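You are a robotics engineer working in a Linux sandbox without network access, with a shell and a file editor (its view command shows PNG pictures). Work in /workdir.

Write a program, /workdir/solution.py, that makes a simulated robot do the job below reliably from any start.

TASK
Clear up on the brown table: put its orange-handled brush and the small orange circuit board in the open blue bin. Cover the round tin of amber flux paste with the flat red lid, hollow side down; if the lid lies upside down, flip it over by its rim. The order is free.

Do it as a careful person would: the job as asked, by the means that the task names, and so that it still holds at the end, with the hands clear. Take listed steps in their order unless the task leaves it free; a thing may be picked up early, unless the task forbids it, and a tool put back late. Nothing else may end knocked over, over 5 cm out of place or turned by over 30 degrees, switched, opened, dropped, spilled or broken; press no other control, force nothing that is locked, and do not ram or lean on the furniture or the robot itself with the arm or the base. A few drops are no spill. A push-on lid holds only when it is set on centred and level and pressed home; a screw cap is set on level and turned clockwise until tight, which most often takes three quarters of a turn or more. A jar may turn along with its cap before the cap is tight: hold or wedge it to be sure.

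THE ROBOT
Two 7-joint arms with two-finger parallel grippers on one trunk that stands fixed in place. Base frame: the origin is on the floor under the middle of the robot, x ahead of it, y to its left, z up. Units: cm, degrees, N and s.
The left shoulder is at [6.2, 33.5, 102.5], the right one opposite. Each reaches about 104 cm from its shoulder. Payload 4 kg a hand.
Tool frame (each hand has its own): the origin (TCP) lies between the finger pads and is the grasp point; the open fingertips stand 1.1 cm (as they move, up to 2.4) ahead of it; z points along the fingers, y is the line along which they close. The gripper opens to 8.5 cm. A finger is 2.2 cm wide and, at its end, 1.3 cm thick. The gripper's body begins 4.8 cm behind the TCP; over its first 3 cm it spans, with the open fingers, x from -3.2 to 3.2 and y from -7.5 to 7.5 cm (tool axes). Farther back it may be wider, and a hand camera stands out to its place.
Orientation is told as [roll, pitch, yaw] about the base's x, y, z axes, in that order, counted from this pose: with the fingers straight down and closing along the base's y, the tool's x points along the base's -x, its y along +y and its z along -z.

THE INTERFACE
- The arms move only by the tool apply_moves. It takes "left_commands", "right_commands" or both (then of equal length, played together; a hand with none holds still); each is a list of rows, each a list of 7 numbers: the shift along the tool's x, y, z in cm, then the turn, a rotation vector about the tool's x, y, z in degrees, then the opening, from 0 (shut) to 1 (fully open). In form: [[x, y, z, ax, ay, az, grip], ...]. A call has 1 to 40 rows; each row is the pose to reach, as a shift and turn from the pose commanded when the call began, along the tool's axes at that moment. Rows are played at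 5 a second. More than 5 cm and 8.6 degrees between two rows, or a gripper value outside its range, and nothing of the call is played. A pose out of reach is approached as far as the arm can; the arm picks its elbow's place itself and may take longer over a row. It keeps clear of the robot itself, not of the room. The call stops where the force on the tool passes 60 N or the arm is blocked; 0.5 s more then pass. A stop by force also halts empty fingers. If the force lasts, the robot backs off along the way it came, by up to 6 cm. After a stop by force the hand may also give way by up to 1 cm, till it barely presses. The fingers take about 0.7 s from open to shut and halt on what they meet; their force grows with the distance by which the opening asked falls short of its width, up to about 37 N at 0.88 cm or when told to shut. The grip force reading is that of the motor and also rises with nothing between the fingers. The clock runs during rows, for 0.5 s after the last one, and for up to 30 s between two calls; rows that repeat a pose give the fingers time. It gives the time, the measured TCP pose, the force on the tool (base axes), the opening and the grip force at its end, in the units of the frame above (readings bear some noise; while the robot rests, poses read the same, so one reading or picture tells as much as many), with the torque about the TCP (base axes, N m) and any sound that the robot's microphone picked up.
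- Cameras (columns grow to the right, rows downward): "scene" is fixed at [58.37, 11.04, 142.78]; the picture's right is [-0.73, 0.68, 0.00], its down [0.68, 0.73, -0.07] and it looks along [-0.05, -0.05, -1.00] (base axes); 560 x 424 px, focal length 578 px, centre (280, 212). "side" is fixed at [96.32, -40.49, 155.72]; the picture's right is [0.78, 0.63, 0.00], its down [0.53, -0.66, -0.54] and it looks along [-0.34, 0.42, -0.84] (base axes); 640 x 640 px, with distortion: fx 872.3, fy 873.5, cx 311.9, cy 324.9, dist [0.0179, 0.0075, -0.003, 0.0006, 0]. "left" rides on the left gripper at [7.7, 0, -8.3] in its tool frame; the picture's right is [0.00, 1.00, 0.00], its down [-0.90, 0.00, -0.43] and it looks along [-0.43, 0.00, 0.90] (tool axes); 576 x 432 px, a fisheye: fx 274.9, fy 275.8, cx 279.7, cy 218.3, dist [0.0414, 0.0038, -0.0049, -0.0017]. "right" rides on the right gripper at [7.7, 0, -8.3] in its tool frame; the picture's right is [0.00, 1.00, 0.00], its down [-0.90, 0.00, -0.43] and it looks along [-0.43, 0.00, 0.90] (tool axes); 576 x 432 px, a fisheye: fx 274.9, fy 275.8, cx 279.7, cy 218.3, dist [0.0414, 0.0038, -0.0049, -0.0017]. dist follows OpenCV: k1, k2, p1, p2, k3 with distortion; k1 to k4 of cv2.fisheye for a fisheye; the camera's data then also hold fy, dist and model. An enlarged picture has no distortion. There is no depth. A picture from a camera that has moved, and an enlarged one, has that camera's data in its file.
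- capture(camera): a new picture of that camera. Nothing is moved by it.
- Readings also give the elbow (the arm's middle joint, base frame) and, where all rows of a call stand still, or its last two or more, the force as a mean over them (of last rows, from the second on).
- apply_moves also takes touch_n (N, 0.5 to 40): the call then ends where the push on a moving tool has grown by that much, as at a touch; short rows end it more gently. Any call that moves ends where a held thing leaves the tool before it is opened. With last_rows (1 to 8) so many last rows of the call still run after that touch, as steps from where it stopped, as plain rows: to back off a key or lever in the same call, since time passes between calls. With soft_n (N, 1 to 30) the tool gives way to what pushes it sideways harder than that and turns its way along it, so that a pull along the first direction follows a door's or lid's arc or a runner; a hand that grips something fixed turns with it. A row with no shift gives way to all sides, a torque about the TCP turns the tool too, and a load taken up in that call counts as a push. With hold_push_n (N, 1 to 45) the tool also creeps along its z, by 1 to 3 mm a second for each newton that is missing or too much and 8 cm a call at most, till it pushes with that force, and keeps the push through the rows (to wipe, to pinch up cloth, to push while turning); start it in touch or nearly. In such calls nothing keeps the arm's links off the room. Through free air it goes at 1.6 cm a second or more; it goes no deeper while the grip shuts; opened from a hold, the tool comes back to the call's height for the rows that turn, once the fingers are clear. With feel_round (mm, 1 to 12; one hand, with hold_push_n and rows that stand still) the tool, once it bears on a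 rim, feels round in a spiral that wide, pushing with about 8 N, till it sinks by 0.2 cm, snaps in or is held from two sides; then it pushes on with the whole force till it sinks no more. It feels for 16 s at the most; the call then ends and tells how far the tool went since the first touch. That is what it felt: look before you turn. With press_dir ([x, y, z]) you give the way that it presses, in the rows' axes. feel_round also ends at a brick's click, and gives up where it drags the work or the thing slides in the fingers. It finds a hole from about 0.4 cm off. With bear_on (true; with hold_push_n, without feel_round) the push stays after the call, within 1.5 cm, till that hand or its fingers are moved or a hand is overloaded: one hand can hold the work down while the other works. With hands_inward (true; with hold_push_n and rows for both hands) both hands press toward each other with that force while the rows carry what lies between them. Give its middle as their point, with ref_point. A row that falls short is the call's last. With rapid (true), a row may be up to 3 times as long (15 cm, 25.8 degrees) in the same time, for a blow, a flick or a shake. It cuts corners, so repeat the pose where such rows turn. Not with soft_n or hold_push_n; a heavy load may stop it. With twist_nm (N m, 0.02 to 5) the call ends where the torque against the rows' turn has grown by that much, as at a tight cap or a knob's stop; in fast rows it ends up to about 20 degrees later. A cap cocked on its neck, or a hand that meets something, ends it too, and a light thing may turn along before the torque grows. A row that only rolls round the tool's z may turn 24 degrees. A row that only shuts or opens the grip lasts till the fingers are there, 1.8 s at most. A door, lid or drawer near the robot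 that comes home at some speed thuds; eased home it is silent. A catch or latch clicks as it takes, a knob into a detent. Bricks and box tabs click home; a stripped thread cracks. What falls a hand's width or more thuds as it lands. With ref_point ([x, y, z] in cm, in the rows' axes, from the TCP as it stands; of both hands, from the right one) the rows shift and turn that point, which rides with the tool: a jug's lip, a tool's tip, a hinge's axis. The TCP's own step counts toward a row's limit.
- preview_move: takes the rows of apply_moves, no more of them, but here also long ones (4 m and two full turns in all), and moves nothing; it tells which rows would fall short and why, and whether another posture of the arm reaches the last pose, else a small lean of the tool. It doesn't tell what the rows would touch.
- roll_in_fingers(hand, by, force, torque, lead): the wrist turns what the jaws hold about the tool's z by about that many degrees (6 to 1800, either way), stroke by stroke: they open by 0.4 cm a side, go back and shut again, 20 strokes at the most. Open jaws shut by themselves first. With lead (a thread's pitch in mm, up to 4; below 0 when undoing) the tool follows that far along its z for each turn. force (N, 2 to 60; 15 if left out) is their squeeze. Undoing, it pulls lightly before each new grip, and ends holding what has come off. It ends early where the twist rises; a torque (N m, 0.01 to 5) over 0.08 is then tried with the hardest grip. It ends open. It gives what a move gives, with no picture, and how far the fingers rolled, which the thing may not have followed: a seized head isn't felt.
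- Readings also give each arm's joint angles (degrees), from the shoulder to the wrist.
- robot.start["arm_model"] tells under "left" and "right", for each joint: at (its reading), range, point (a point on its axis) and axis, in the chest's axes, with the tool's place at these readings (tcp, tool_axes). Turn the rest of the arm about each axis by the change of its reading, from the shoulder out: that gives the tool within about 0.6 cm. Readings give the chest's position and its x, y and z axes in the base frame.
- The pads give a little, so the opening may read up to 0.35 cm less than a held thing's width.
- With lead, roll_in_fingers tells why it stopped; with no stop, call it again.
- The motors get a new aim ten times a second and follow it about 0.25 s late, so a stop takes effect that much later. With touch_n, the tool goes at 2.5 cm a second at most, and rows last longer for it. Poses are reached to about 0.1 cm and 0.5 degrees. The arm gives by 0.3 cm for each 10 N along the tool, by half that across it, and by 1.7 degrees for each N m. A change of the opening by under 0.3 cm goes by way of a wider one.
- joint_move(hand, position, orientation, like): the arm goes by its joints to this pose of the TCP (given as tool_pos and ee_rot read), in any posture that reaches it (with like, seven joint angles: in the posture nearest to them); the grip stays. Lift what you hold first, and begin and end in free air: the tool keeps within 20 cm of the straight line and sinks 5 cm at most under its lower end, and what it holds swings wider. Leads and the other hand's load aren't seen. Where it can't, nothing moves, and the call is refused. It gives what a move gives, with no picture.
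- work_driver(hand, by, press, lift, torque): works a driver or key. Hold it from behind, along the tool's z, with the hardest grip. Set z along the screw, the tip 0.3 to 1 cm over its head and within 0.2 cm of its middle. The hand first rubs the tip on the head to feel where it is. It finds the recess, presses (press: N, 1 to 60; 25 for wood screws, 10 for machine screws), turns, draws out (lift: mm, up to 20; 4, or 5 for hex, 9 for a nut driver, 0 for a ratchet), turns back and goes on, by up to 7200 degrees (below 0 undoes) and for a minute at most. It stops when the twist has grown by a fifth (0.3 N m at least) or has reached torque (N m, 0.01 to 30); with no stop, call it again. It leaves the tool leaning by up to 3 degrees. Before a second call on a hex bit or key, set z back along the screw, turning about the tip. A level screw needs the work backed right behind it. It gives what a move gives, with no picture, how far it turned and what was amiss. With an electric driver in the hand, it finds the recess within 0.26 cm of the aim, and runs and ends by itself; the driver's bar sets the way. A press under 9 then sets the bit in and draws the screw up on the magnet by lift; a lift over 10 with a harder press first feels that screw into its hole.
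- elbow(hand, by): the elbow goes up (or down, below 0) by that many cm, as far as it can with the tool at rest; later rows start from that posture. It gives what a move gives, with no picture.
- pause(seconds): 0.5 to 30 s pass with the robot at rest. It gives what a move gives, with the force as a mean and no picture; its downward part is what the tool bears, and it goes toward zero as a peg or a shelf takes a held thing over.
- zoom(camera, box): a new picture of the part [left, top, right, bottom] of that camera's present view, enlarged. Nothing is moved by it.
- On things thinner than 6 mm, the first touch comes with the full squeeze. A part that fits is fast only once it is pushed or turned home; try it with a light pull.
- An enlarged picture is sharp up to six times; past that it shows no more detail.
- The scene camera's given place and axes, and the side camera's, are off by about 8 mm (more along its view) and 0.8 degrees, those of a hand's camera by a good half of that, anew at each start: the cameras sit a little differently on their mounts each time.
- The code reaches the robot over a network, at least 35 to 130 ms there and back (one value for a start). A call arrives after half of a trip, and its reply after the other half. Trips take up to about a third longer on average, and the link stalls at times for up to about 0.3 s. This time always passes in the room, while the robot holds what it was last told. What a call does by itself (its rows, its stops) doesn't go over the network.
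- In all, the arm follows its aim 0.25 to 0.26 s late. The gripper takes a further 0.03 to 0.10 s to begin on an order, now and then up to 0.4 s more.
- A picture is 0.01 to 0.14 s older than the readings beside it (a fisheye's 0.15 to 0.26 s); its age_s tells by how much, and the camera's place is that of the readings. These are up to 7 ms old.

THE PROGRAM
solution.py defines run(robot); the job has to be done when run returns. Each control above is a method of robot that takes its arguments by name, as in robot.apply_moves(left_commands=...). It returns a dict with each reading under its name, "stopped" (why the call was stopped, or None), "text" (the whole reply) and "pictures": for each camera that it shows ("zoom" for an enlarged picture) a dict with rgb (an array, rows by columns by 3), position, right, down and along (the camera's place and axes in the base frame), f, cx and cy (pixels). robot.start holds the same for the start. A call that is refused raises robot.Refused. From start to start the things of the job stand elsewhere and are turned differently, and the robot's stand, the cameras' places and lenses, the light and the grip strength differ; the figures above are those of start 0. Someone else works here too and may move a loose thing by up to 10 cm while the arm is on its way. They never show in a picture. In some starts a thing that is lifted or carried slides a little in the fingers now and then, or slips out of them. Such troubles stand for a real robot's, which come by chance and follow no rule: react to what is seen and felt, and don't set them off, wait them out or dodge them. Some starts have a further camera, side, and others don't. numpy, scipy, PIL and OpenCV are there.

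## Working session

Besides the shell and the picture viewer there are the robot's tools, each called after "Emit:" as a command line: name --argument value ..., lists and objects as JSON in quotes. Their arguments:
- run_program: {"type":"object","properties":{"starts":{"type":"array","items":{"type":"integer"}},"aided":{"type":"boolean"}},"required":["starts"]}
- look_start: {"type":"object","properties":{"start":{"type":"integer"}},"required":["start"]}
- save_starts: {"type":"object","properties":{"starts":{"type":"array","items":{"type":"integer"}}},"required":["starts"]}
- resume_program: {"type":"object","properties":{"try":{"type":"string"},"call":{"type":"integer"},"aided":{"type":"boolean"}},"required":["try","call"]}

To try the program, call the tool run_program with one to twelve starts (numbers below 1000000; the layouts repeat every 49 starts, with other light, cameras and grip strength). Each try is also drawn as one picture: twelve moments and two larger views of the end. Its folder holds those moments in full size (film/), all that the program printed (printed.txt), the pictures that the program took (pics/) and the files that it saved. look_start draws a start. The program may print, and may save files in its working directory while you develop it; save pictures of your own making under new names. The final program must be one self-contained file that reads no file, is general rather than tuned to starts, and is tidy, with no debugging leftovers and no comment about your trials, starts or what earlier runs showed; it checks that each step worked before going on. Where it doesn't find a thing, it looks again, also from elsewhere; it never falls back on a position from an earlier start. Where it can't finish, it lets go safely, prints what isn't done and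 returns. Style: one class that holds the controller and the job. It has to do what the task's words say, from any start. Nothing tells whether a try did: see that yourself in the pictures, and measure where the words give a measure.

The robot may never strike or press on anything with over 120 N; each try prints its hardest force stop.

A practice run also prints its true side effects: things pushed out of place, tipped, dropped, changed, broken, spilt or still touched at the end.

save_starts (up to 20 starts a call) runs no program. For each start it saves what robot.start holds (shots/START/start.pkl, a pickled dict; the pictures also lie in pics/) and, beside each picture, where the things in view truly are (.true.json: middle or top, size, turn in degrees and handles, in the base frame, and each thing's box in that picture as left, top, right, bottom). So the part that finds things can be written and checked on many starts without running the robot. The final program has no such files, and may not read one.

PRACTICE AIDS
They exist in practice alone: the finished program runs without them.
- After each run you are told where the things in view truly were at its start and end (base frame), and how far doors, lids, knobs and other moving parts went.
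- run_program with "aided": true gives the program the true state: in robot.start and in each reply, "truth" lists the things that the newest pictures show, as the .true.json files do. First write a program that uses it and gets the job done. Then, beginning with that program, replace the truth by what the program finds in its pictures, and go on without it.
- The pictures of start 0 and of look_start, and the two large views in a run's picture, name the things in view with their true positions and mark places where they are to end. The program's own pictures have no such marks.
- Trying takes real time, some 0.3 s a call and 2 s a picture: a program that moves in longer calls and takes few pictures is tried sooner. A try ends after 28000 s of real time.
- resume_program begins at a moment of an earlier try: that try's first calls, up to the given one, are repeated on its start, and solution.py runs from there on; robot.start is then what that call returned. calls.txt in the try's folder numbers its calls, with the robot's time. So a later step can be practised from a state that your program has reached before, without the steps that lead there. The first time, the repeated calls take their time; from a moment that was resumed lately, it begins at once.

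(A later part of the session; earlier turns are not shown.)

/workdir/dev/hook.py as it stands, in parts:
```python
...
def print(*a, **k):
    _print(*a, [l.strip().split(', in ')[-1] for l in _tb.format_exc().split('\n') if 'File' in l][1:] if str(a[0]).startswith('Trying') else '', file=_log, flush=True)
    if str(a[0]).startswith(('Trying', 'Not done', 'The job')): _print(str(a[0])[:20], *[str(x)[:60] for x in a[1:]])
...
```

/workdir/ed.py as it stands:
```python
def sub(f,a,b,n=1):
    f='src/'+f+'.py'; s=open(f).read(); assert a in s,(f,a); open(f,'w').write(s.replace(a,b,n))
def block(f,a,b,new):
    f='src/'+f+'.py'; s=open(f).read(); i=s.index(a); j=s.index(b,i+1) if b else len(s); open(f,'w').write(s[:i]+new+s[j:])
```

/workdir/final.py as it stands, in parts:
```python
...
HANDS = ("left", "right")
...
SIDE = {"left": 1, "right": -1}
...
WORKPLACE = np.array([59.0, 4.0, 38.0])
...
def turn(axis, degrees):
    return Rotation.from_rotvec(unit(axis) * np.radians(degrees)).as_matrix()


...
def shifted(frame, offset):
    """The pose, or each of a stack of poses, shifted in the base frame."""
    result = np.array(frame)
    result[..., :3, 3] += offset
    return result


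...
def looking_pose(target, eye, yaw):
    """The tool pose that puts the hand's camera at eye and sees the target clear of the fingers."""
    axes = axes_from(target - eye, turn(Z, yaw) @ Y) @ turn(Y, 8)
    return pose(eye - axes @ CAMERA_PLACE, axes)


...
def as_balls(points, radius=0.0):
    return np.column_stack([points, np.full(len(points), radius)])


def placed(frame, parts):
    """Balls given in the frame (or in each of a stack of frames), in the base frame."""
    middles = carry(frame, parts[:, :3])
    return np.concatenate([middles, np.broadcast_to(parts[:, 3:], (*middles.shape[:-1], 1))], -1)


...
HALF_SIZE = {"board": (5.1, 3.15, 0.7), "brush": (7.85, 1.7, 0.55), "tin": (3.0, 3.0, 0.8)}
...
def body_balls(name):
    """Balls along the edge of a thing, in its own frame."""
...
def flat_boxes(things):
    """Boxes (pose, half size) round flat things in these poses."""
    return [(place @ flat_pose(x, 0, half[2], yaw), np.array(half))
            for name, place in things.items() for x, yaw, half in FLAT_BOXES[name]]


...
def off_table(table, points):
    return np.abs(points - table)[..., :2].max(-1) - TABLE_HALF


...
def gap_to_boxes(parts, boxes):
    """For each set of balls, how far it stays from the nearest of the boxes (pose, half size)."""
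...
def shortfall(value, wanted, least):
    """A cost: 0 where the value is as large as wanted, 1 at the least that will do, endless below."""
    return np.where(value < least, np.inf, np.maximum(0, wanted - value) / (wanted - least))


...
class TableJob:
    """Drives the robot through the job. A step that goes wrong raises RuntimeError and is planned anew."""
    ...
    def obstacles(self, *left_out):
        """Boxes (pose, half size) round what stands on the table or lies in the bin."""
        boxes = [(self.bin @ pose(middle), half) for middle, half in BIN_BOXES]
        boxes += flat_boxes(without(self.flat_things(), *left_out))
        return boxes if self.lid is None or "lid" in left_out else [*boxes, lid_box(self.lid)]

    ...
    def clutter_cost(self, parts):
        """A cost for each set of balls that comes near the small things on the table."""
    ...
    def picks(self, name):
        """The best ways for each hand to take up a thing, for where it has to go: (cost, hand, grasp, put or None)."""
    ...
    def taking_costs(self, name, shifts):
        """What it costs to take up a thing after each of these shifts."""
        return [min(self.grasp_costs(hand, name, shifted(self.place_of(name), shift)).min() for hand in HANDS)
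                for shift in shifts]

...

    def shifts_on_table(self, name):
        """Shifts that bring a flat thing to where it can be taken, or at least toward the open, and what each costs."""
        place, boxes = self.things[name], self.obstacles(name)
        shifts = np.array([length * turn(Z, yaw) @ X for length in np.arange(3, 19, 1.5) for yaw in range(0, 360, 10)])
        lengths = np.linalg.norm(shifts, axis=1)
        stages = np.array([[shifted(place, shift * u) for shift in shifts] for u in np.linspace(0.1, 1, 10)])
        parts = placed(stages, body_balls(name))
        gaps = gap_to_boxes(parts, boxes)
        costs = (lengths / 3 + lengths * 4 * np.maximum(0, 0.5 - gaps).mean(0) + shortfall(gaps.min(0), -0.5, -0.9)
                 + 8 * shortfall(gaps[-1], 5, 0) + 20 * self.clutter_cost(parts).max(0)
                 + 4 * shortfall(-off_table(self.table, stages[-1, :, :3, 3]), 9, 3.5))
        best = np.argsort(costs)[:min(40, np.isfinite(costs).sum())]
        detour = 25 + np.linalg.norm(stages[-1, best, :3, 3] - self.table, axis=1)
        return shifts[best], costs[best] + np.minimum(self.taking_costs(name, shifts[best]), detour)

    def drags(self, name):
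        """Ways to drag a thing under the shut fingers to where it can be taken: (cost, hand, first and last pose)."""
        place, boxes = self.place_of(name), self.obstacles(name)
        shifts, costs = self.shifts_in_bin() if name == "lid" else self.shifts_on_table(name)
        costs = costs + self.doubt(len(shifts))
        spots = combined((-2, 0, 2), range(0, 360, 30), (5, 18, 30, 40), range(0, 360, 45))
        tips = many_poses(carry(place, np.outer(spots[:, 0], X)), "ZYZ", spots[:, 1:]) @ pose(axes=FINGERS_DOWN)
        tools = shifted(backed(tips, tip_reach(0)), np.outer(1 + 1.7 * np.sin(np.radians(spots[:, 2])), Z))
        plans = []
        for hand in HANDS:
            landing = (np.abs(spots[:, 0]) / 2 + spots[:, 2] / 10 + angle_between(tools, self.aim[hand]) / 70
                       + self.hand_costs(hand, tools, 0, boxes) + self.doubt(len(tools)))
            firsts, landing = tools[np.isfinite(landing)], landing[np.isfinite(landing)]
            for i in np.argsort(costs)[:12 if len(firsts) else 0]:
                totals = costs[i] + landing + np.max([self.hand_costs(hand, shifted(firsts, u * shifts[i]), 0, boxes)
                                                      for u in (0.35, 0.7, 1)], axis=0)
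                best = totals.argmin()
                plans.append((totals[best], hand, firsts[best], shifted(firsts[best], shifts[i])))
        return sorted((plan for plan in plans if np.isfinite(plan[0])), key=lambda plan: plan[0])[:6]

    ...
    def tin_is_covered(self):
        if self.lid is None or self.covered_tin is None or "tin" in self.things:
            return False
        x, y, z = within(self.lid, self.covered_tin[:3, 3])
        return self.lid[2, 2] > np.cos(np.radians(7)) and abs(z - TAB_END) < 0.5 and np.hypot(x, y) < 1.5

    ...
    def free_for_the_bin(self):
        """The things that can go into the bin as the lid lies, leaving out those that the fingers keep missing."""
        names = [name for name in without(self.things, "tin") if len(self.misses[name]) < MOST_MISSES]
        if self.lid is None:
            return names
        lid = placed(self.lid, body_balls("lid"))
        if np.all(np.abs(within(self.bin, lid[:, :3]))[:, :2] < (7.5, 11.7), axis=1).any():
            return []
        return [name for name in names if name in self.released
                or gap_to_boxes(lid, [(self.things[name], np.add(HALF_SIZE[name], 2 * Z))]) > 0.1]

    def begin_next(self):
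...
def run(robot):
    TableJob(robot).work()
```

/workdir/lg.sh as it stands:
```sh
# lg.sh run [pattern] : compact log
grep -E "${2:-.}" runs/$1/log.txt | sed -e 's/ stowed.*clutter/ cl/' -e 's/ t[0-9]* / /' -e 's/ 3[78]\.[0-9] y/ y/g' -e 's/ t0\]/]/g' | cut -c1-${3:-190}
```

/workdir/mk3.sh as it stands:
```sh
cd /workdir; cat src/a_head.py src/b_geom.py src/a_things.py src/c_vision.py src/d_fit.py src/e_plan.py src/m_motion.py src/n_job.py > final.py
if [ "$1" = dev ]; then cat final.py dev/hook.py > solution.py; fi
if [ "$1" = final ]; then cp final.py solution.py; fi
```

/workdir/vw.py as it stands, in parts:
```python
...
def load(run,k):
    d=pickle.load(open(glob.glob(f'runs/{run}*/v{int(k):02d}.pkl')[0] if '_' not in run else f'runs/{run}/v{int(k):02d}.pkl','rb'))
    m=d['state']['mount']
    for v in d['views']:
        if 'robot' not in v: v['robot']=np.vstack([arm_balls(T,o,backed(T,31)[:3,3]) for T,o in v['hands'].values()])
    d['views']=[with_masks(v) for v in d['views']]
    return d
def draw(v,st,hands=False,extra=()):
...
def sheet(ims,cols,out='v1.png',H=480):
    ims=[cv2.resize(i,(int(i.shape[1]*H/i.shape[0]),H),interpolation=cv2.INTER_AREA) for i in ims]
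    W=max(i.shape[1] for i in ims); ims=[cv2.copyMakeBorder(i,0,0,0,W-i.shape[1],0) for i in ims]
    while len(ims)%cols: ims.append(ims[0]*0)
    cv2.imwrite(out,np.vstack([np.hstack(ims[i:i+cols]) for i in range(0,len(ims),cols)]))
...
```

Emit:
run_program --starts '[400,449,437,438,439,440,441,442,443,444,445,446]' --aided true

```text
start 400: the program ran to its end; ended at 364 s after 196 calls; force stops 0; side effects: none; picture: runs/057_start400/film.png
truly, at the start (base frame, cm): flat brush middle [49.1, -7.3, 38.5], turned 16.0 degrees; parts bin middle [69.8, 9.0, 44.2], turned -170.0 degrees; audio board middle [55.1, -12.5, 38.7], turned -89.0 degrees; lid middle [49.9, 10.0, 39.8], turned -74.0 degrees; tin of flux paste middle [53.3, 4.6, 38.8], turned -53.0 degrees
truly, at the end (base frame, cm): flat brush middle [69.6, 8.8, 38.9], turned -66.0 degrees; parts bin middle [69.8, 9.0, 44.2], turned -170.0 degrees; audio board middle [69.7, 8.9, 40.1], turned -141.0 degrees; lid middle [53.4, 4.7, 39.8], turned 66.0 degrees; tin of flux paste middle [53.3, 4.6, 38.8], turned -53.0 degrees; piece of sleeving middle [44.7, -15.4, 38.3]; brass lug middle [49.3, -11.2, 38.1], turned -89.0 degrees; screw middle [42.2, -7.4, 38.3], turned -170.0 degrees
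truly, parts that move: fan rotor turns from 0 (shut) to 360 (open) degrees: -0 at the start, -0 to -0 on the way, -0 at the end; fan head turns from 0 (shut) to 25 (open) degrees: -0 at the start, -0 to -0 on the way, -0 at the end
Trying again: the brush has been moved
The job is done.

start 449: the program ran to its end; ended at 554 s after 285 calls; force stops 0; side effects: none; picture: runs/057_start449/film.png
truly, at the start (base frame, cm): flat brush middle [49.1, -7.3, 38.5], turned 16.0 degrees; parts bin middle [69.8, 9.0, 44.2], turned -170.0 degrees; audio board middle [55.1, -12.5, 38.7], turned -89.0 degrees; lid middle [49.9, 10.0, 39.8], turned -74.0 degrees; tin of flux paste middle [53.3, 4.6, 38.8], turned -53.0 degrees; piece of sleeving middle [44.7, -15.4, 38.3]; brass lug middle [49.5, -11.2, 38.1], turned -89.0 degrees; screw middle [42.2, -7.3, 38.3], turned -170.0 degrees
truly, at the end (base frame, cm): flat brush middle [70.8, 9.1, 38.9], turned -65.0 degrees; parts bin middle [69.8, 9.0, 44.2], turned -170.0 degrees; audio board middle [70.3, 12.1, 40.1], turned -140.0 degrees; lid middle [53.3, 4.7, 39.8], turned 90.0 degrees; tin of flux paste middle [53.3, 4.6, 38.8], turned -53.0 degrees; piece of sleeving middle [44.7, -15.4, 38.3]; brass lug middle [49.4, -11.2, 38.1], turned -90.0 degrees; screw middle [42.2, -7.3, 38.3], turned -170.0 degrees
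truly, parts that move: fan rotor turns from 0 (shut) to 360 (open) degrees: -0 at the start, -0 to -0 on the way, -0 at the end; fan head turns from 0 (shut) to 25 (open) degrees: -0 at the start, -0 to -0 on the way, -0 at the end; small pliers handle turns from 0 (shut) to 30 (open) degrees: 0 at the start, 0 to 0 on the way, 0 at the end
Trying again: the board has left the fingers
Trying again: the board has left the fingers
Trying again: the lid has left the fingers
Trying again: the lid has left the fingers
The job is done.

start 437: the program ran to its end; ended at 322 s after 187 calls; force stops 0; side effects: none; picture: runs/057_start437/film.png
truly, at the start (base frame, cm): flat brush middle [49.1, -2.3, 38.5], turned 16.0 degrees; parts bin middle [69.4, 13.0, 44.2], turned -172.0 degrees; audio board middle [55.1, -7.5, 38.7], turned -89.0 degrees; lid middle [53.8, 17.1, 39.8], turned -89.0 degrees; tin of flux paste middle [55.5, 10.6, 38.8], turned -178.0 degrees; fan rotor middle [56.3, -43.0, 39.4], turned to -0.0 degrees (shut 0.0, open 360.0); piece of sleeving middle [44.7, -10.4, 38.3]; brass lug middle [49.5, -6.2, 38.1], turned -89.0 degrees; fan head middle [63.5, -45.5, 37.3], turned to -0.0 degrees (shut 0.0, open 25.0)
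truly, at the end (base frame, cm): flat brush middle [70.3, 13.2, 38.9], turned -68.0 degrees; parts bin middle [69.4, 13.0, 44.2], turned -172.0 degrees; audio board middle [69.2, 11.4, 40.1], turned -127.0 degrees; lid middle [55.5, 10.9, 39.8], turned 96.0 degrees; tin of flux paste middle [55.5, 10.6, 38.8], turned -178.0 degrees; piece of sleeving middle [44.7, -10.4, 38.3]; brass lug middle [49.1, -6.2, 38.1], turned -90.0 degrees; fan rotor middle [56.3, -43.0, 39.4], turned to -0.0 degrees (shut 0.0, open 360.0); screw middle [42.2, -2.4, 38.3], turned -170.0 degrees
truly, parts that move: fan rotor turns from 0 (shut) to 360 (open) degrees: -0 at the start, -0 to -0 on the way, -0 at the end; fan head turns from 0 (shut) to 25 (open) degrees: -0 at the start, -0 to -0 on the way, -0 at the end
The job is done.

start 438: the program ran to its end; ended at 278 s after 160 calls; force stops 0; side effects: none; picture: runs/057_start438/film.png
truly, at the start (base frame, cm): flat brush middle [49.1, -2.3, 38.5], turned 16.0 degrees; parts bin middle [63.2, 15.5, 44.2], turned -70.0 degrees; audio board middle [55.8, -13.1, 38.7], turned -74.0 degrees; lid middle [59.3, 12.4, 51.7], turned -90.0 degrees; tin of flux paste middle [73.7, -8.1, 38.8], turned -63.0 degrees; piece of sleeving middle [44.7, -10.4, 38.3]; brass lug middle [49.5, -6.2, 38.1], turned -89.0 degrees; fan rotor middle [56.3, -43.0, 39.4], turned to -0.0 degrees (shut 0.0, open 360.0)
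truly, at the end (base frame, cm): flat brush middle [64.4, 18.9, 39.9], turned 174.0 degrees; parts bin middle [63.2, 15.5, 44.2], turned -70.0 degrees; audio board middle [59.9, 14.4, 39.1], turned -111.0 degrees; lid middle [73.7, -7.4, 39.8], turned -90.0 degrees; tin of flux paste middle [73.7, -8.1, 38.8], turned -63.0 degrees; piece of sleeving middle [44.7, -10.4, 38.3]; brass lug middle [49.5, -6.2, 38.1], turned -89.0 degrees; fan rotor middle [56.3, -43.0, 39.4], turned to -0.0 degrees (shut 0.0, open 360.0); screw middle [42.2, -2.4, 38.3], turned -170.0 degrees
truly, parts that move: fan rotor turns from 0 (shut) to 360 (open) degrees: -0 at the start, -0 to -0 on the way, -0 at the end; fan head turns from 0 (shut) to 25 (open) degrees: -0 at the start, -0 to -0 on the way, -0 at the end
Trying again: the brush has left the fingers
Trying again: the brush has left the fingers
The job is done.

start 439: the program ran to its end; ended at 247 s after 143 calls; force stops 0; side effects: none; picture: runs/057_start439/film.png
truly, at the start (base frame, cm): flat brush middle [49.1, -2.3, 38.5], turned 16.0 degrees; parts bin middle [65.6, 16.1, 44.2], turned -69.0 degrees; audio board middle [58.7, -12.2, 38.7], turned 94.0 degrees; lid middle [59.1, 12.4, 51.5], turned -90.0 degrees; tin of flux paste middle [69.8, -10.6, 38.8], turned -152.0 degrees; piece of sleeving middle [44.7, -10.4, 38.3]; brass lug middle [49.5, -6.2, 38.1], turned -89.0 degrees; screw middle [42.2, -2.4, 38.3], turned -170.0 degrees; fan rotor middle [56.3, -43.0, 39.4], turned to -0.0 degrees (shut 0.0, open 360.0)
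truly, at the end (base frame, cm): flat brush middle [65.5, 15.7, 38.9], turned 21.0 degrees; parts bin middle [65.6, 16.1, 44.2], turned -69.0 degrees; audio board middle [62.8, 15.2, 40.1], turned 82.0 degrees; lid middle [69.7, -10.6, 39.6], turned -85.0 degrees; tin of flux paste middle [69.8, -10.6, 38.8], turned -152.0 degrees; piece of sleeving middle [44.7, -10.4, 38.3]; brass lug middle [49.5, -6.2, 38.1], turned -89.0 degrees; fan rotor middle [56.3, -43.0, 39.4], turned to -0.0 degrees (shut 0.0, open 360.0); screw middle [42.2, -2.4, 38.3], turned -170.0 degrees
truly, parts that move: fan rotor turns from 0 (shut) to 360 (open) degrees: -0 at the start, -0 to -0 on the way, -0 at the end; fan head turns from 0 (shut) to 25 (open) degrees: -0 at the start, -0 to -0 on the way, -0 at the end
The job is done.

start 440: the program ran to its end; ended at 231 s after 136 calls; force stops 0; side effects: none; picture: runs/057_start440/film.png
truly, at the start (base frame, cm): flat brush middle [49.1, -7.3, 38.5], turned 16.0 degrees; parts bin middle [65.8, 10.1, 44.2], turned -64.0 degrees; audio board middle [55.1, -12.5, 38.7], turned -89.0 degrees; lid middle [59.3, 7.5, 52.3], turned -90.0 degrees; tin of flux paste middle [65.5, -14.7, 38.8], turned -112.0 degrees; piece of sleeving middle [44.7, -15.4, 38.3]; brass lug middle [49.5, -11.2, 38.1], turned -89.0 degrees; fan rotor middle [56.3, -48.0, 39.4], turned to -0.0 degrees (shut 0.0, open 360.0)
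truly, at the end (base frame, cm): flat brush middle [62.5, 9.0, 38.9], turned 6.0 degrees; parts bin middle [65.8, 10.1, 44.2], turned -64.0 degrees; audio board middle [64.4, 9.3, 40.2], turned -107.0 degrees; lid middle [65.7, -14.5, 39.6], turned -90.0 degrees; tin of flux paste middle [65.5, -14.7, 38.8], turned -112.0 degrees; piece of sleeving middle [44.7, -15.4, 38.3]; brass lug middle [49.1, -11.2, 38.1], turned -89.0 degrees; screw middle [42.2, -7.3, 38.3], turned -170.0 degrees
truly, parts that move: fan rotor turns from 0 (shut) to 360 (open) degrees: -0 at the start, -0 to -0 on the way, -0 at the end; fan head turns from 0 (shut) to 25 (open) degrees: -0 at the start, -0 to -0 on the way, -0 at the end
Trying again: the brush has left the fingers
The job is done.

start 441: the program ran to its end; ended at 311 s after 185 calls; force stops 0; side effects: none; picture: runs/057_start441/film.png
truly, at the start (base frame, cm): flat brush middle [49.1, 2.7, 38.5], turned 16.0 degrees; parts bin middle [66.4, 21.8, 44.2], turned -102.0 degrees; audio board middle [69.9, 6.4, 38.7], turned 82.0 degrees; lid middle [67.4, 21.6, 39.2], turned 12.0 degrees; tin of flux paste middle [68.7, -7.9, 38.8], turned 70.0 degrees; brass lug middle [49.5, -1.2, 38.1], turned -89.0 degrees; piece of sleeving middle [44.7, -5.4, 38.3]; screw middle [42.2, 2.7, 38.3], turned -170.0 degrees; fan rotor middle [56.3, -38.0, 39.4], turned to -0.0 degrees (shut 0.0, open 360.0)
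truly, at the end (base frame, cm): flat brush middle [66.6, 22.0, 38.9], turned -11.0 degrees; parts bin middle [66.5, 22.0, 44.2], turned -102.0 degrees; audio board middle [62.0, 23.0, 40.0], turned 169.0 degrees; lid middle [69.0, -8.1, 39.6], turned -120.0 degrees; tin of flux paste middle [68.7, -7.9, 38.8], turned 70.0 degrees; fan rotor middle [56.3, -38.0, 39.4], turned to -0.0 degrees (shut 0.0, open 360.0); piece of sleeving middle [44.7, -5.4, 38.3]; brass lug middle [49.5, -1.2, 38.1], turned -89.0 degrees
truly, parts that move: fan rotor turns from 0 (shut) to 360 (open) degrees: -0 at the start, -0 to -0 on the way, -0 at the end; fan head turns from 0 (shut) to 25 (open) degrees: -0 at the start, -0 to -0 on the way, -0 at the end
The job is done.

start 442: the program ran to its end; ended at 316 s after 169 calls; force stops 0; side effects: none; picture: runs/057_start442/film.png
truly, at the start (base frame, cm): flat brush middle [49.1, -2.3, 38.5], turned 16.0 degrees; parts bin middle [66.8, 10.4, 44.2], turned -176.0 degrees; audio board middle [44.6, 13.1, 38.7], turned 5.0 degrees; lid middle [59.3, 12.5, 52.3], turned -90.0 degrees; tin of flux paste middle [55.3, -11.4, 38.8], turned 7.0 degrees; piece of sleeving middle [44.7, -10.4, 38.3]; brass lug middle [49.5, -6.2, 38.1], turned -89.0 degrees
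truly, at the end (base frame, cm): flat brush middle [65.7, 10.4, 38.9], turned -70.0 degrees; parts bin middle [66.8, 10.4, 44.2], turned -176.0 degrees; audio board middle [66.9, 10.4, 40.1], turned 33.0 degrees; lid middle [55.4, -11.4, 39.8], turned 24.0 degrees; tin of flux paste middle [55.3, -11.4, 38.8], turned 7.0 degrees; piece of sleeving middle [44.7, -10.4, 38.3]; brass lug middle [49.5, -6.2, 38.1], turned -89.0 degrees; fan rotor middle [56.3, -43.0, 39.4], turned to -0.0 degrees (shut 0.0, open 360.0); screw middle [42.2, -2.4, 38.3], turned -170.0 degrees
truly, parts that move: fan rotor turns from 0 (shut) to 360 (open) degrees: -0 at the start, -0 to -0 on the way, -0 at the end; fan head turns from 0 (shut) to 25 (open) degrees: -0 at the start, -0 to -0 on the way, -0 at the end; small pliers handle turns from 0 (shut) to 30 (open) degrees: 0 at the start, 0 to 0 on the way, 0 at the end
Trying again: the board has left the fingers
Trying again: the board has left the fingers
The job is done.

start 443: the program ran to its end; ended at 313 s after 176 calls; force stops 0; side effects: none; picture: runs/057_start443/film.png
truly, at the start (base frame, cm): flat brush middle [49.1, 2.7, 38.5], turned 16.0 degrees; parts bin middle [68.5, 17.5, 44.2], turned 0.0 degrees; audio board middle [55.1, -2.5, 38.7], turned -89.0 degrees; lid middle [51.1, 17.5, 38.8], turned -90.0 degrees; tin of flux paste middle [65.5, -0.3, 38.8], turned 111.0 degrees; piece of sleeving middle [44.7, -5.4, 38.3]; brass lug middle [49.5, -1.2, 38.1], turned -89.0 degrees
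truly, at the end (base frame, cm): flat brush middle [67.7, 20.5, 38.9], turned -74.0 degrees; parts bin middle [68.5, 17.5, 44.2], turned 0.0 degrees; audio board middle [69.4, 19.0, 40.2], turned -91.0 degrees; lid middle [65.6, -0.4, 39.8], turned -179.0 degrees; tin of flux paste middle [65.5, -0.3, 38.8], turned 111.0 degrees; fan rotor middle [56.3, -38.0, 39.4], turned to -0.0 degrees (shut 0.0, open 360.0); piece of sleeving middle [44.7, -5.4, 38.3]; brass lug middle [49.2, -1.2, 38.1], turned -89.0 degrees
truly, parts that move: fan rotor turns from 0 (shut) to 360 (open) degrees: -0 at the start, -0 to -0 on the way, -0 at the end; fan head turns from 0 (shut) to 25 (open) degrees: -0 at the start, -0 to -0 on the way, -0 at the end
Trying again: the brush has left the fingers
The job is done.

start 444: the program ran to its end; ended at 296 s after 159 calls; force stops 0; side effects: screw tipped; picture: runs/057_start444/film.png
truly, at the start (base frame, cm): flat brush middle [54.1, 2.7, 38.5], turned 16.0 degrees; parts bin middle [67.1, 21.4, 44.2], turned 81.0 degrees; audio board middle [59.1, -7.6, 38.7], turned -99.0 degrees; lid middle [63.5, 18.5, 46.5], turned -99.0 degrees; tin of flux paste middle [69.5, -2.6, 38.8], turned 84.0 degrees; piece of sleeving middle [49.7, -5.4, 38.3]; brass lug middle [54.5, -1.2, 38.1], turned -89.0 degrees; fan rotor middle [61.3, -38.0, 39.4], turned to -0.0 degrees (shut 0.0, open 360.0)
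truly, at the end (base frame, cm): flat brush middle [66.6, 22.4, 39.5], turned 1.0 degrees; parts bin middle [67.1, 21.3, 44.2], turned 81.0 degrees; audio board middle [70.0, 21.1, 39.1], turned -69.0 degrees; lid middle [69.3, -1.9, 39.8], turned 120.0 degrees; tin of flux paste middle [69.5, -2.6, 38.8], turned 84.0 degrees; piece of sleeving middle [49.7, -5.4, 38.3]; fan rotor middle [61.3, -38.0, 39.4], turned to -0.0 degrees (shut 0.0, open 360.0); brass lug middle [54.5, -1.2, 38.1], turned -89.0 degrees
truly, parts that move: fan rotor turns from 0 (shut) to 360 (open) degrees: -0 at the start, -0 to -0 on the way, -0 at the end; fan head turns from 0 (shut) to 25 (open) degrees: -0 at the start, -0 to -0 on the way, -0 at the end
The job is done.

start 445: the program ran to its end; ended at 419 s after 240 calls; force stops 0; side effects: none; picture: runs/057_start445/film.png
truly, at the start (base frame, cm): flat brush middle [54.1, -2.3, 38.5], turned 16.0 degrees; parts bin middle [73.5, 12.5, 44.2], turned 0.0 degrees; audio board middle [53.8, 11.5, 38.7], turned 137.0 degrees; lid middle [56.4, 12.3, 39.8], turned -92.0 degrees; tin of flux paste middle [77.8, -7.2, 38.8], turned -19.0 degrees; long screwdriver middle [68.6, 57.1, 35.9], turned 6.0 degrees
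truly, at the end (base frame, cm): flat brush middle [72.8, 9.6, 38.9], turned -89.0 degrees; parts bin middle [72.1, 9.8, 44.2], turned 0.0 degrees; audio board middle [73.2, 12.7, 40.2], turned 88.0 degrees; lid middle [77.2, -7.7, 39.6], turned 5.0 degrees; tin of flux paste middle [77.8, -7.2, 38.8], turned -19.0 degrees; piece of sleeving middle [49.7, -10.4, 38.3]; brass lug middle [54.5, -6.2, 38.1], turned -89.0 degrees; screw middle [47.2, -2.3, 38.3], turned -170.0 degrees
truly, parts that move: fan rotor turns from 0 (shut) to 360 (open) degrees: -0 at the start, -0 to -0 on the way, -0 at the end; fan head turns from 0 (shut) to 25 (open) degrees: -0 at the start, -0 to -0 on the way, -0 at the end
Trying again: the brush has left the fingers
Trying again: the lid has left the fingers
The job is done.

start 446: the program ran to its end; ended at 324 s after 180 calls; force stops 0; side effects: none; picture: runs/057_start446/film.png
truly, at the start (base frame, cm): flat brush middle [54.1, 2.7, 38.5], turned 16.0 degrees; parts bin middle [73.5, 17.5, 44.2], turned 0.0 degrees; audio board middle [55.6, 21.3, 38.7], turned -18.0 degrees; lid middle [56.1, 17.5, 39.5], turned -89.0 degrees; tin of flux paste middle [77.9, -4.6, 38.8], turned -13.0 degrees; piece of sleeving middle [49.7, -5.4, 38.3]; brass lug middle [54.5, -1.2, 38.1], turned -89.0 degrees
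truly, at the end (base frame, cm): flat brush middle [73.8, 17.8, 38.9], turned -60.0 degrees; parts bin middle [73.5, 17.5, 44.2], turned 0.0 degrees; audio board middle [73.8, 14.6, 40.2], turned 45.0 degrees; lid middle [77.9, -4.6, 39.6], turned 120.0 degrees; tin of flux paste middle [77.9, -4.6, 38.8], turned -13.0 degrees; piece of sleeving middle [49.7, -5.4, 38.3]; fan rotor middle [61.3, -38.0, 39.4], turned to -0.0 degrees (shut 0.0, open 360.0)
truly, parts that move: fan rotor turns from 0 (shut) to 360 (open) degrees: -0 at the start, -0 to -0 on the way, -0 at the end; fan head turns from 0 (shut) to 25 (open) degrees: -0 at the start, -0 to -0 on the way, -0 at the end
Trying again: the board has been moved
The job is done.
```

```bash
cd /workdir && sh lg.sh 057_start444 '.' 200; echo; sh lg.sh 057_start445 'survey|glance|fetch|Try|drag|lower|snd|stop' 170; sed -n '/def find_clutter/,/^def /p' src/d_fit.py
```

```text
#21 survey v3 bin[67.1 21.4 y82](e-0.04,0.00) lid[63.5 18.5 46.4 y80 t56](e-0.02,-0.04,-0.10 t55) board[59.1 -7.5 y172](e-0.05,0.05) brush[54.1 2.8 y17](e0.05,0.05) tin[69.5 -2.6 y0](e0.05,0.05) cl 10
#21 fetch lid ['8.3 l T', '11.7 l T', '16.5 l T'] 
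#29 glance v4 bi li bo br ti 
#30 pinch left tool [63.0 15.7 54.9 y-8 t138] in thing [-8.51  0.    2.61] [ 0.24  0.   -0.97] LOOSE 
#32   feel False short [0.17 0.01 0.02] 
#34   felt [-0.01 -0.05 -0.06] w 1.33 
#39 load v5 True moved 0.33 cm 1.4 deg [63.2 19.5 61.6 y84 t55] (e-0.08,0.06,0.15 t55) w 1.33 
#42 glance v6 bi bo br ti 
#48 load v7 True moved 0.06 cm 0.4 deg [69.6 -2.6 54.9 y-60] (e0.02,0.03,0.02 t1) w 1.33 
#51 glance v8 bi bo br ti 
#51 lower lid [69.6 -2.5 39.9 y-60] tool [65.3 4.7 42.4 y-151 t167] 
#54   feel True short [ 0.03 -0.06  0.62] 
#66 survey v10 bi lid[69.3 -1.9 40.0 y119 t3](e-0.04,-0.01,0.17 t0) bo br cl 112 
#66 fetch board ['9.3 l T', '10.3 l T', '10.4 l T'] 
#72 glance v11 bi li bo br 
#75 close v12 board False score 0.80 d 0.10 orange 0.55 (e-0.05,-0.05) (e-0.15,-0.05) 
#75 pinch left tool [60.1 -7.8 39.6 y-8 t161] in thing [-0.92  0.    2.05] [-0.33  0.   -0.95]  
#77   feel True short [-0.48  0.07  1.04] 
#79   felt [ 0.04 -0.01 -0.13] w 6.29 
#86 glance v13 bi li br 
#86 lower board [70.1 20.9 y-158] tool [70.8 21.4 40.6 y21 t161] 
#89   feel True short [-0.    0.11  0.38] 
#104 survey v15 bi li br cl 115 
#104 drag brush ['23.8 l [54.3 2.9 41.6 y-120 t175] to [-5.2  3. ]', '23.8 l [54.3 2.9 41.6 y-120 t175] to [-4.6   3.86]'] 
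#109   feel True short [-0.16 -0.05  2.09] 
#110   dragged True [ 0.5  -0.25 -0.04] [1.7, -1.1, 8.0] 
#120 survey v17 bi li brush[49.0 5.7 y17](e0.05,0.05) cl 116 
#120 fetch brush ['7.4 l T', '7.9 l T', '8.0 l T'] 
#127 glance v18 bi li br 
#130 close v19 brush False score 0.53 d 0.30 orange 0.69 (e0.05,0.05) (e0.35,0.05) 
#130 pinch left tool [51.6 6.5 40.4 y18 t153] in thing [2.56 0.   2.55] [ 0.45  0.   -0.89]  
#132   feel True short [-0.57 -0.12  0.93] 
#134   felt [ 0.08  0.03 -0.17] w 3.38 
#141 glance v20 bi li 
#141 lower brush [67.1 21.3 39.7 y7 t10] tool [69.1 21.6 42.8 y7 t143] 
#144   feel True short [-0.03 -0.08  0.69] 
#157 survey v22 bi li cl 115 
The job is done. 
#159 end cpu 47 

#21 survey v3 bin[73.6 12.5 y0](e0.14,-0.01) lid[56.4 12.4 39.8 y89 t174](e-0.04,0.09,0.01 t173) brush[54.1 -2.3 y17](e0.05,-0.05) tin[77.9 -7.2 y0](e0.15,-0.05) cl 188 
#21 fetch brush ['5.8 l T', '6.6 l T', '7.9 l T'] 
#31 glance v4 bi li br ti 
#56 glance v6 bi li ti 
#56 lower brush [74.6 12.5 40.0 y-75 t16] tool [74.7 10.0 43.1 y-79 t149] 
   #58 stop: stopped in row 8 (left hand): the held thing left the tool; the commanded pose is now the  
Trying again: the brush has left the fingers ['deliver', 'lower', 'lower', 'move', 'play', 'play', 'lose_load']
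#67 survey v8 bin[72.2 9.8 y-1](e0.13,-0.02) li ti cl 179 
#67 fetch lid ['3.0 l H', '3.0 l H', '3.2 l H'] 
#73 glance v9 bi li ti 
#86 glance v11 bi ti board[53.6 11.4 y47](e-0.05,-0.05) 
#118 glance v15 bi ti bo 
#118 lower lid [50.8 -8.2 39.9 y-160] tool [53.0 -2.4 42.2 y-161 t164] 
#133 survey v17 bi lid[50.8 -8.7 40.0 y-162 t2](e-0.04,0.01,0.19 t0) ti bo cl 10 
#133 fetch board ['11.3 l T', '12.4 l T', '13.0 l T'] 
#139 glance v18 bi li ti bo 
   #145 stop: stopped in row 5 (left hand): the held thing left the tool; the commanded pose is now the  
#153 glance v20 bi li ti 
#153 lower board [73.2 12.7 39.2 y-1 t10] tool [75.5 12.5 41.9 y-1 t158] 
#169 survey v22 bi li ti cl 9 
#169 fetch lid ['14.2 r T', '18.1 r T', '19.9 r T'] 
#177 glance v23 bi li ti 
   #184 stop: stopped in row 9 (right hand): the held thing left the tool; the commanded pose is now the 
Trying again: the lid has left the fingers ['begin_next', 'fetch', 'fetch', 'lift_out', 'must_move', 'must_move', 'move', 'play', 'play', 'lose_load']
#194 survey v25 bi lid[50.1 -9.1 40.0 y21 t2](e0.01,0.03,0.19 t0) ti cl 10 
#194 fetch lid ['17.2 r T', '18.3 r T', '23.1 r T'] 
#202 glance v26 bi li ti 
#215 glance v28 bi ti 
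#223 glance v30 bi ti 
#223 lower lid [78.1 -7.6 39.8 y6] tool [69.9 -8.3 42.5 y-85 t172] 
#238 survey v32 bi lid[77.3 -7.8 39.7 y5 t2](e0.05,-0.14,0.13 t2) cl 110 
def find_clutter(views, table, things):
    """Points on the table, apart from the things, where something is yellow or far darker or paler than around."""
    points = map_points(table + 0.3 * Z, TABLE_HALF - 0.8, 0.1)
    odd, seen = np.zeros((2, *points.shape[:2]))
    for view in views:
        rgb, covered = seen_from(view, points, view["rgb"], (view["clear"] ^ 1) | box_shadows(view, things))
        grey, free = cv2.GaussianBlur(rgb.mean(2), (0, 0), 0.6), covered < 0.01
        contrast = np.log((grey + 6) / (cv2.medianBlur(grey.astype(np.uint8), 21) + 6.0)) * free
        contrast -= contrast.sum(0) / np.maximum(free.sum(0), 60)       # the joints between the table's planks
        yellow = rgb[..., 1] - rgb[..., 2] > 0.25 * rgb[..., 1] + 10
        odd += free * np.clip(contrast ** 2, 0.3 * yellow, 0.5)
        seen += free
    return points[::3, ::3][cv2.blur(odd / np.maximum(seen, 1.5), (6, 6))[::3, ::3] > 0.06]
```

```bash
cd /workdir && sh lg.sh 057_start445 '.' 200 | sed -n '8,16p'; sed -n '/def box_shadows/,/^def /p' src/*.py; cat > t45.py <<'E'
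from vw import *
# is the screw among the clutter, in the state after the first survey of each dev run
n=0
for r in sorted(glob.glob('runs/05[57]_start*')):
    d=pickle.load(open(r+'/v04.pkl','rb')); st=d['state']; t=d['truth']
    b=np.array(t['flat brush']['centre']); 
    s0=pickle.load(open(r+'/v01.pkl','rb'))['truth']['flat brush']['centre']
    out=[]
    for nm,off in (('screw',(-6.9,0)),('lug',(0.4,-3.9))):
        p=np.array(s0[:2])+off
        out.append((nm,int((np.linalg.norm(st['clutter'][:,:2]-p,axis=1)<1.0).sum())))
    print(r[-3:],out,len(st['clutter']),end=' | ')
d=load('057_start444',16); st=d['state']
print(st['clutter'][np.linalg.norm(st['clutter'][:,:2]-(47.2,2.7),axis=1)<2])
print(gap_to_boxes(placed(st['lid'],body_balls('lid')),[(st['things']['brush'],np.add(HALF_SIZE['brush'],2*Z))]))
ims=[]
for k in (14,15,16):
    e=load('057_start444',k)
    for v in e['views']:
        ims.append(draw(v,st,extra=[st['clutter']]))
sheet(ims[:3],3,H=560)
E
python3 t45.py
```

```text
#46   no travel left [74.8 10.3 57.5 y-59 t151] [8.1, 2.7] ['joint_move it found no way there; nothing moved', 'left hand would fall short: row 3, 4, 5 (row 3: joint 7 at its end (1 is at the shoulder
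#51   no travel left [74.8 8.8 57.5 y-59 t151] [7.9, 2.5] ['joint_move it found no way there; nothing moved', 'left hand would fall short: row 3, 4, 5 (row 3: joint 7 at its end (1 is at the shoulder)
#56 glance v6 bi li ti 
#56 lower brush [74.6 12.5 40.0 y-75 t16] tool [74.7 10.0 43.1 y-79 t149] 
   #58 stop: stopped in row 8 (left hand): the held thing left the tool; the commanded pose is now the  
Trying again: the brush has left the fingers ['deliver', 'lower', 'lower', 'move', 'play', 'play', 'lose_load']
#67 survey v8 bin[72.2 9.8 y-1](e0.13,-0.02) li ti cl 179 
#67 fetch lid ['3.0 l H', '3.0 l H', '3.2 l H'] 
#73 glance v9 bi li ti 
def box_shadows(view, things):
    """Where the flat things show in the picture."""
    corners = [carry(place, combined(*[(-1, 1)] * 3) * half) for place, half in flat_boxes(things)]
    return np.max([np.zeros_like(view["clear"]), *[silhouette(view, box, 0.25) for box in corners]], axis=0)


def face_evidence(name, views, points):
425 [('screw', 8), ('lug', 30)] 222 | 426 [('screw', 7), ('lug', 19)] 90 | 427 [('screw', 6), ('lug', 28)] 122 | 428 [('screw', 6), ('lug', 27)] 110 | 429 [('screw', 6), ('lug', 29)] 109 | 430 [('screw', 7), ('lug', 16)] 94 | 431 [('screw', 7), ('lug', 28)] 108 | 432 [('screw', 7), ('lug', 18)] 98 | 433 [('screw', 5), ('lug', 15)] 87 | 434 [('screw', 9), ('lug', 22)] 103 | 435 [('screw', 7), ('lug', 28)] 134 | 436 [('screw', 6), ('lug', 28)] 107 | 400 [('screw', 8), ('lug', 15)] 151 | 437 [('screw', 6), ('lug', 17)] 182 | 438 [('screw', 8), ('lug', 30)] 119 | 439 [('screw', 10), ('lug', 29)] 109 | 440 [('screw', 8), ('lug', 21)] 98 | 441 [('screw', 6), ('lug', 29)] 132 | 442 [('screw', 9), ('lug', 29)] 125 | 443 [('screw', 5), ('lug', 16)] 97 | 444 [('screw', 6), ('lug', 29)] 103 | 445 [('screw', 7), ('lug',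 30)] 188 | 446 [('screw', 4), ('lug', 30)] 119 | 449 [('screw', 8), ('lug', 16)] 168 | [[47.05  2.55 38.37]
 [47.05  2.85 38.37]
 [47.35  2.55 38.37]
 [47.35  2.85 38.37]
 [47.65  2.55 38.37]
 [47.65  2.85 38.37]]
0.02762665578539314
```

View /workdir/v1.png

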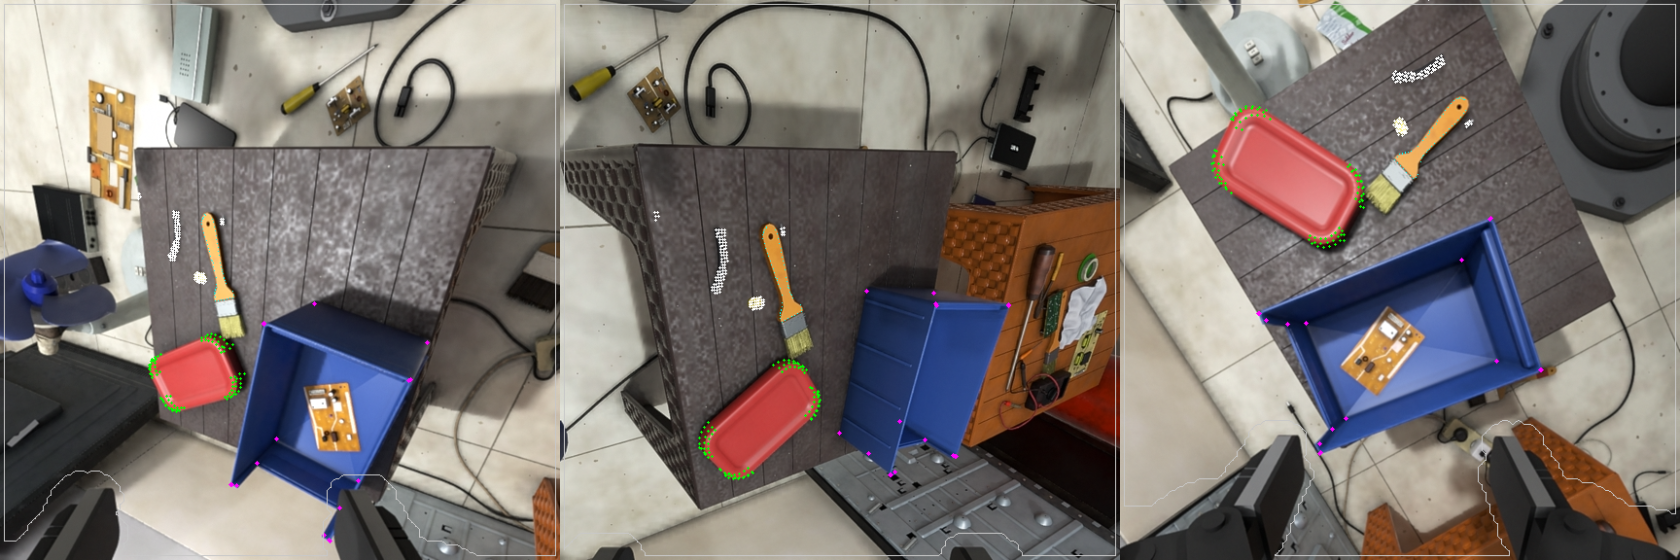

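```bash
cd /workdir && cat > t46.py <<'E'
from vw import *
def job(run,k):
    d=pickle.load(open(f'runs/{run}/v{k:02d}.pkl','rb'))
    class R: start=pickle.load(open(f'shots/{int(run[-3:])%49}/start.pkl','rb')); Refused=Exception
    j=TableJob(R)
    for a,b in d['state'].items(): setattr(j,a,b)
    j.aim={h:looking_pose(WORKPLACE, WORKPLACE + np.multiply((-17, 29, 46), [1, SIDE[h], 1]), 10 * SIDE[h]) for h in HANDS}
    return j
if __name__=='__main__':
    j=job('057_start444',16)
    print(j.things['brush'][:3,3],j.table)
    sh,c=j.shifts_on_table('brush')
    for i in np.argsort(c)[:8]:
        parts=placed(np.array([shifted(j.things['brush'],sh[i]*u) for u in np.linspace(0.1,1,10)]),body_balls('brush'))
        print(sh[i,:2],round(c[i],1),j.clutter_cost(parts).round(1),np.round(j.taking_costs('brush',[sh[i]]),1))
    print([(round(p[0],1),p[1],(p[3]-p[2])[:2,3]) for p in j.drags('brush')])
    print(j.free_for_the_bin(),[(round(p[0],1),p[1]) for p in j.picks('brush')])
E
python3 t46.py; grep -n "body_balls" src/*.py | cut -c1-150
```

```text
[54.15  2.75 38.07] [60.75  8.75 38.07]
[-5.2  3. ] 23.1 [1.  1.  1.  1.  1.  1.  1.  1.  0.6 0.1] [0.]
[-4.6   3.86] 23.2 [1.  1.  1.  1.  1.  0.9 1.  0.6 0.1 0. ] [0.]
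[-1.54  4.23] 23.5 [0.9 1.  0.8 0.9 0.8 0.8 0.9 0.8 0.4 0. ] [0.]
[-5.64  2.05] 23.8 [1.  1.  1.  0.8 1.  1.  1.  0.9 1.  1. ] [0.]
[-2.25  3.9 ] 24.2 [0.8 1.  0.8 1.  1.  1.  1.  1.  0.7 0.3] [0.]
[-2.89  3.45] 24.4 [0.8 1.  1.  1.  1.  1.  1.  1.  1.  0.5] [0.]
[-6.5   3.75] 24.4 [1.  1.  1.  1.  1.  1.  0.8 0.1 0.  0. ] [0.]
[-3.86  4.6 ] 24.4 [0.9 1.  1.  1.  1.  1.  0.8 0.1 0.  0. ] [0.]
[(np.float64(24.0), 'left', array([-5.2,  3. ])), (np.float64(24.0), 'right', array([-5.2,  3. ])), (np.float64(24.1), 'left', array([-4.6 ,  3.86])), (np.float64(24.1), 'right', array([-4.6 ,  3.86])), (np.float64(24.4), 'left', array([-1.54,  4.23])), (np.float64(24.4), 'right', array([-1.54,  4.23]))]
[] [(np.float64(5.6), 'left'), (np.float64(5.6), 'left'), (np.float64(6.1), 'left'), (np.float64(6.1), 'left'), (np.float64(42.8), 'right'), (np.float64(42.8), 'right'), (np.float64(43.2), 'right'), (np.float64(43.2), 'right')]
src/a_things.py:89:def body_balls(name):
src/d_fit.py:169:        planes = lid_planes(views, carry(lid, body_balls("lid")[:, :3]), bin_place, margin + 0.85)
src/d_fit.py:326:        parts = placed(poses, body_balls(name))
src/m_motion.py:59:            return np.vstack([parts, placed(self.load["place"], body_balls(self.load["name"]))])
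src/m_motion.py:306:            held = carry(self.tool(hand) @ self.load["place"], body_balls(self.load["name"])[:, :3])
src/n_job.py:40:        return max(3, self.table[2] + BIN_HEIGHT + CLEARANCE - lowest(placed(place, body_balls(name))))
src/n_job.py:62:        parts = placed(places, body_balls(name))
src/n_job.py:88:        parts = placed(places, body_balls("lid"))
src/n_job.py:97:        parts = placed(places, body_balls(name))
src/n_job.py:195:        parts = placed(stages, body_balls(name))
src/n_job.py:477:        places[:, 2, 3] += self.table[2] - lowest(placed(places, body_balls(name)))
src/n_job.py:507:        lid = placed(self.lid, body_balls("lid"))
```

```bash
cd /workdir && python3 - <<'E'
from ed import *
block('n_job','    def shifts_on_table(self, name):','    def drags(self, name):','''    def shifts_on_table(self, name):
        """Shifts that bring a flat thing to where it can be taken, or at least toward the open, and what each costs."""
        place = self.things[name]
        shifts = np.array([length * turn(Z, yaw) @ X for length in np.arange(3, 19, 1.5) for yaw in range(0, 360, 10)])
        lengths, stages = np.linalg.norm(shifts, axis=1), np.linspace(0.08, 1, 12)[:, None, None, None] * shifts[:, None]
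        stages = np.concatenate([stages, np.zeros((*stages.shape[:-1], 1))], -1)        # as offsets for balls
        gaps = gap_to_boxes(placed(place, body_balls(name)) + stages, self.obstacles(name))
        costs = (lengths / 3 + lengths * 4 * np.maximum(0, 0.5 - gaps).mean(0) + shortfall(gaps.min(0), -0.5, -0.9)
                 + 8 * shortfall(gaps[-1], 5, 0) + 4 * shortfall(-off_table(self.table, place[:3, 3] + shifts), 9, 3.5))
        if len(self.clutter):
            costs += 40 * np.clip(1 - gap_to_boxes(as_balls(self.clutter) - stages, flat_boxes({name: place})) / 0.6,
                                  0, 1).max(0)
        best = np.argsort(costs)[:min(40, np.isfinite(costs).sum())]
        detour = 25 + np.linalg.norm(place[:3, 3] + shifts[best] - self.table, axis=1)
        return shifts[best], costs[best] + np.minimum(self.taking_costs(name, shifts[best]), detour)

''')
sub('n_job','''        return [name for name in names if name in self.released
                or gap_to_boxes(lid, [(self.things[name], np.add(HALF_SIZE[name], 2 * Z))]) > 0.1]
''','''        least = -0.6 if self.tin_is_covered() else 0.1      # what just touches the laid lid is drawn out as it is lifted
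        return [name for name in names if name in self.released
                or gap_to_boxes(lid, [(self.things[name], np.add(HALF_SIZE[name], 2 * Z))]) > least]
''')
s=open('t46.py').read()
s=s.replace("j.clutter_cost(parts).round(1),","")
open('t46.py','w').write(s)
E
python3 t46.py; python3 t43.py | cut -c1-400 | sed 's/np.float64//g';  time OMP_NUM_THREADS=1 OPENBLAS_NUM_THREADS=1 P=2 python3 t44.py 300; awk 'length>120' final.py
```

```text
[54.15  2.75 38.07] [60.75  8.75 38.07]
[-5.64 -2.05] 8.7 [1.8]
[-4.23 -1.54] 10.5 [1.8]
[-2.82 -1.03] 10.9 [0.]
[-7.05 -2.57] 20.7 [0.]
[-8.46 -3.08] 22.3 [0.]
[-2.6 -1.5] 22.9 [0.]
[-9.87 -3.59] 23.4 [0.]
[-2.95 -0.52] 27.2 [0.]
[(np.float64(9.6), 'left', array([-5.64, -2.05])), (np.float64(9.6), 'right', array([-5.64, -2.05])), (np.float64(11.4), 'left', array([-4.23, -1.54])), (np.float64(11.4), 'right', array([-4.23, -1.54])), (np.float64(11.8), 'left', array([-2.82, -1.03])), (np.float64(11.8), 'right', array([-2.82, -1.03]))]
['brush'] [(np.float64(5.6), 'left'), (np.float64(5.6), 'left'), (np.float64(6.1), 'left'), (np.float64(6.1), 'left'), (np.float64(42.8), 'right'), (np.float64(42.8), 'right'), (np.float64(43.2), 'right'), (np.float64(43.2), 'right')]
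board [61.65 -4.25 38.08] 12.0 0.76671743 table [55.75 -0.75 38.08] clutter (88, 3)
[(((-5.6381557247154515), (-2.052120859954012)), (20.0)), (((-4.228616793536588), (-1.5390906449655088)), (22.0)), (((-7.047694655894314), (-2.565151074942515)), (22.2)), (((-6.49519052838329), (-3.7500000000000018)), (25.3)), (((-5.196152422706632), (-3.00000
33 [((23.6), 'right', array([-5.64, -2.05])), ((25.4), 'right', array([-4.23, -1.54])), ((25.9), 'right', array([-7.05, -2.57])), ((27.1), 'left', array([-5.64, -2.05])), ((28.9), 'left', array([-4.23, -1.54])), ((28.9), 'right', array([-6.5 , -3.75]))] 0
board [67.95 -2.55 38.08] 13.000000000000002 0.7836764 table [55.75 -0.75 38.08] clutter (88, 3)
[(((-12.685850380609764), (-4.617271934896527)), (39.1)), (((-11.276311449430903), (-4.104241719908024)), (41.6)), (((-2.8190778623577257), (-1.026060429977006)), (45.4)), (((-2.9544232590366244), (-0.5209445330007914)), (45.8)), (((-4.228616793536588), (-1.53
17 [((41.8), 'right', array([-12.69,  -4.62])), ((45.2), 'right', array([-11.28,  -4.1 ])), ((48.2), 'right', array([-2.82, -1.03])), ((48.8), 'left', array([-12.69,  -4.62])), ((49.1), 'right', array([-2.95, -0.52])), ((51.4), 'right', array([-4.23, -1.54]))] 0
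board [71.15 -2.25 38.08] 10.999999999999998 0.75984776 table [55.75 -0.75 38.08] clutter (88, 3)
[(((-4.431634888554937), (-0.7814167995011871)), (45.0)), (((-5.908846518073249), (-1.0418890660015827)), (45.6)), (((-2.9544232590366244), (-0.5209445330007914)), (46.0)), (((-3.0), (3.6739403974420594e-16)), (47.5)), (((-2.8190778623577257), (-1.026060429977
6 [((48.9), 'right', array([-4.43, -0.78])), ((49.8), 'right', array([-2.95, -0.52])), ((50.0), 'right', array([-5.91, -1.04])), ((50.7), 'right', array([-2.82, -1.03])), ((51.1), 'right', array([-3.,  0.])), ((52.2), 'right', array([-7.39, -1.3 ]))] 0
18
board [(-1, 1), (0, 175), (1, 24)]
brush [(0, 89), (1, 10), (2, 1)]
slowest 4.458302547000002
145 board [[72.5, 8.5], [73.0, 5.5], [70.2, 6.5], [72.1, 4.2], [70.2, 6.5], [73.0, 5.5], [70.1, 5.0]]
        lengths, stages = np.linalg.norm(shifts, axis=1), np.linspace(0.08, 1, 12)[:, None, None, None] * shifts[:, None]
        least = -0.6 if self.tin_is_covered() else 0.1      # what just touches the laid lid is drawn out as it is lifted
real	2m32.974s
user	4m45.629s
sys	0m2.557s
```

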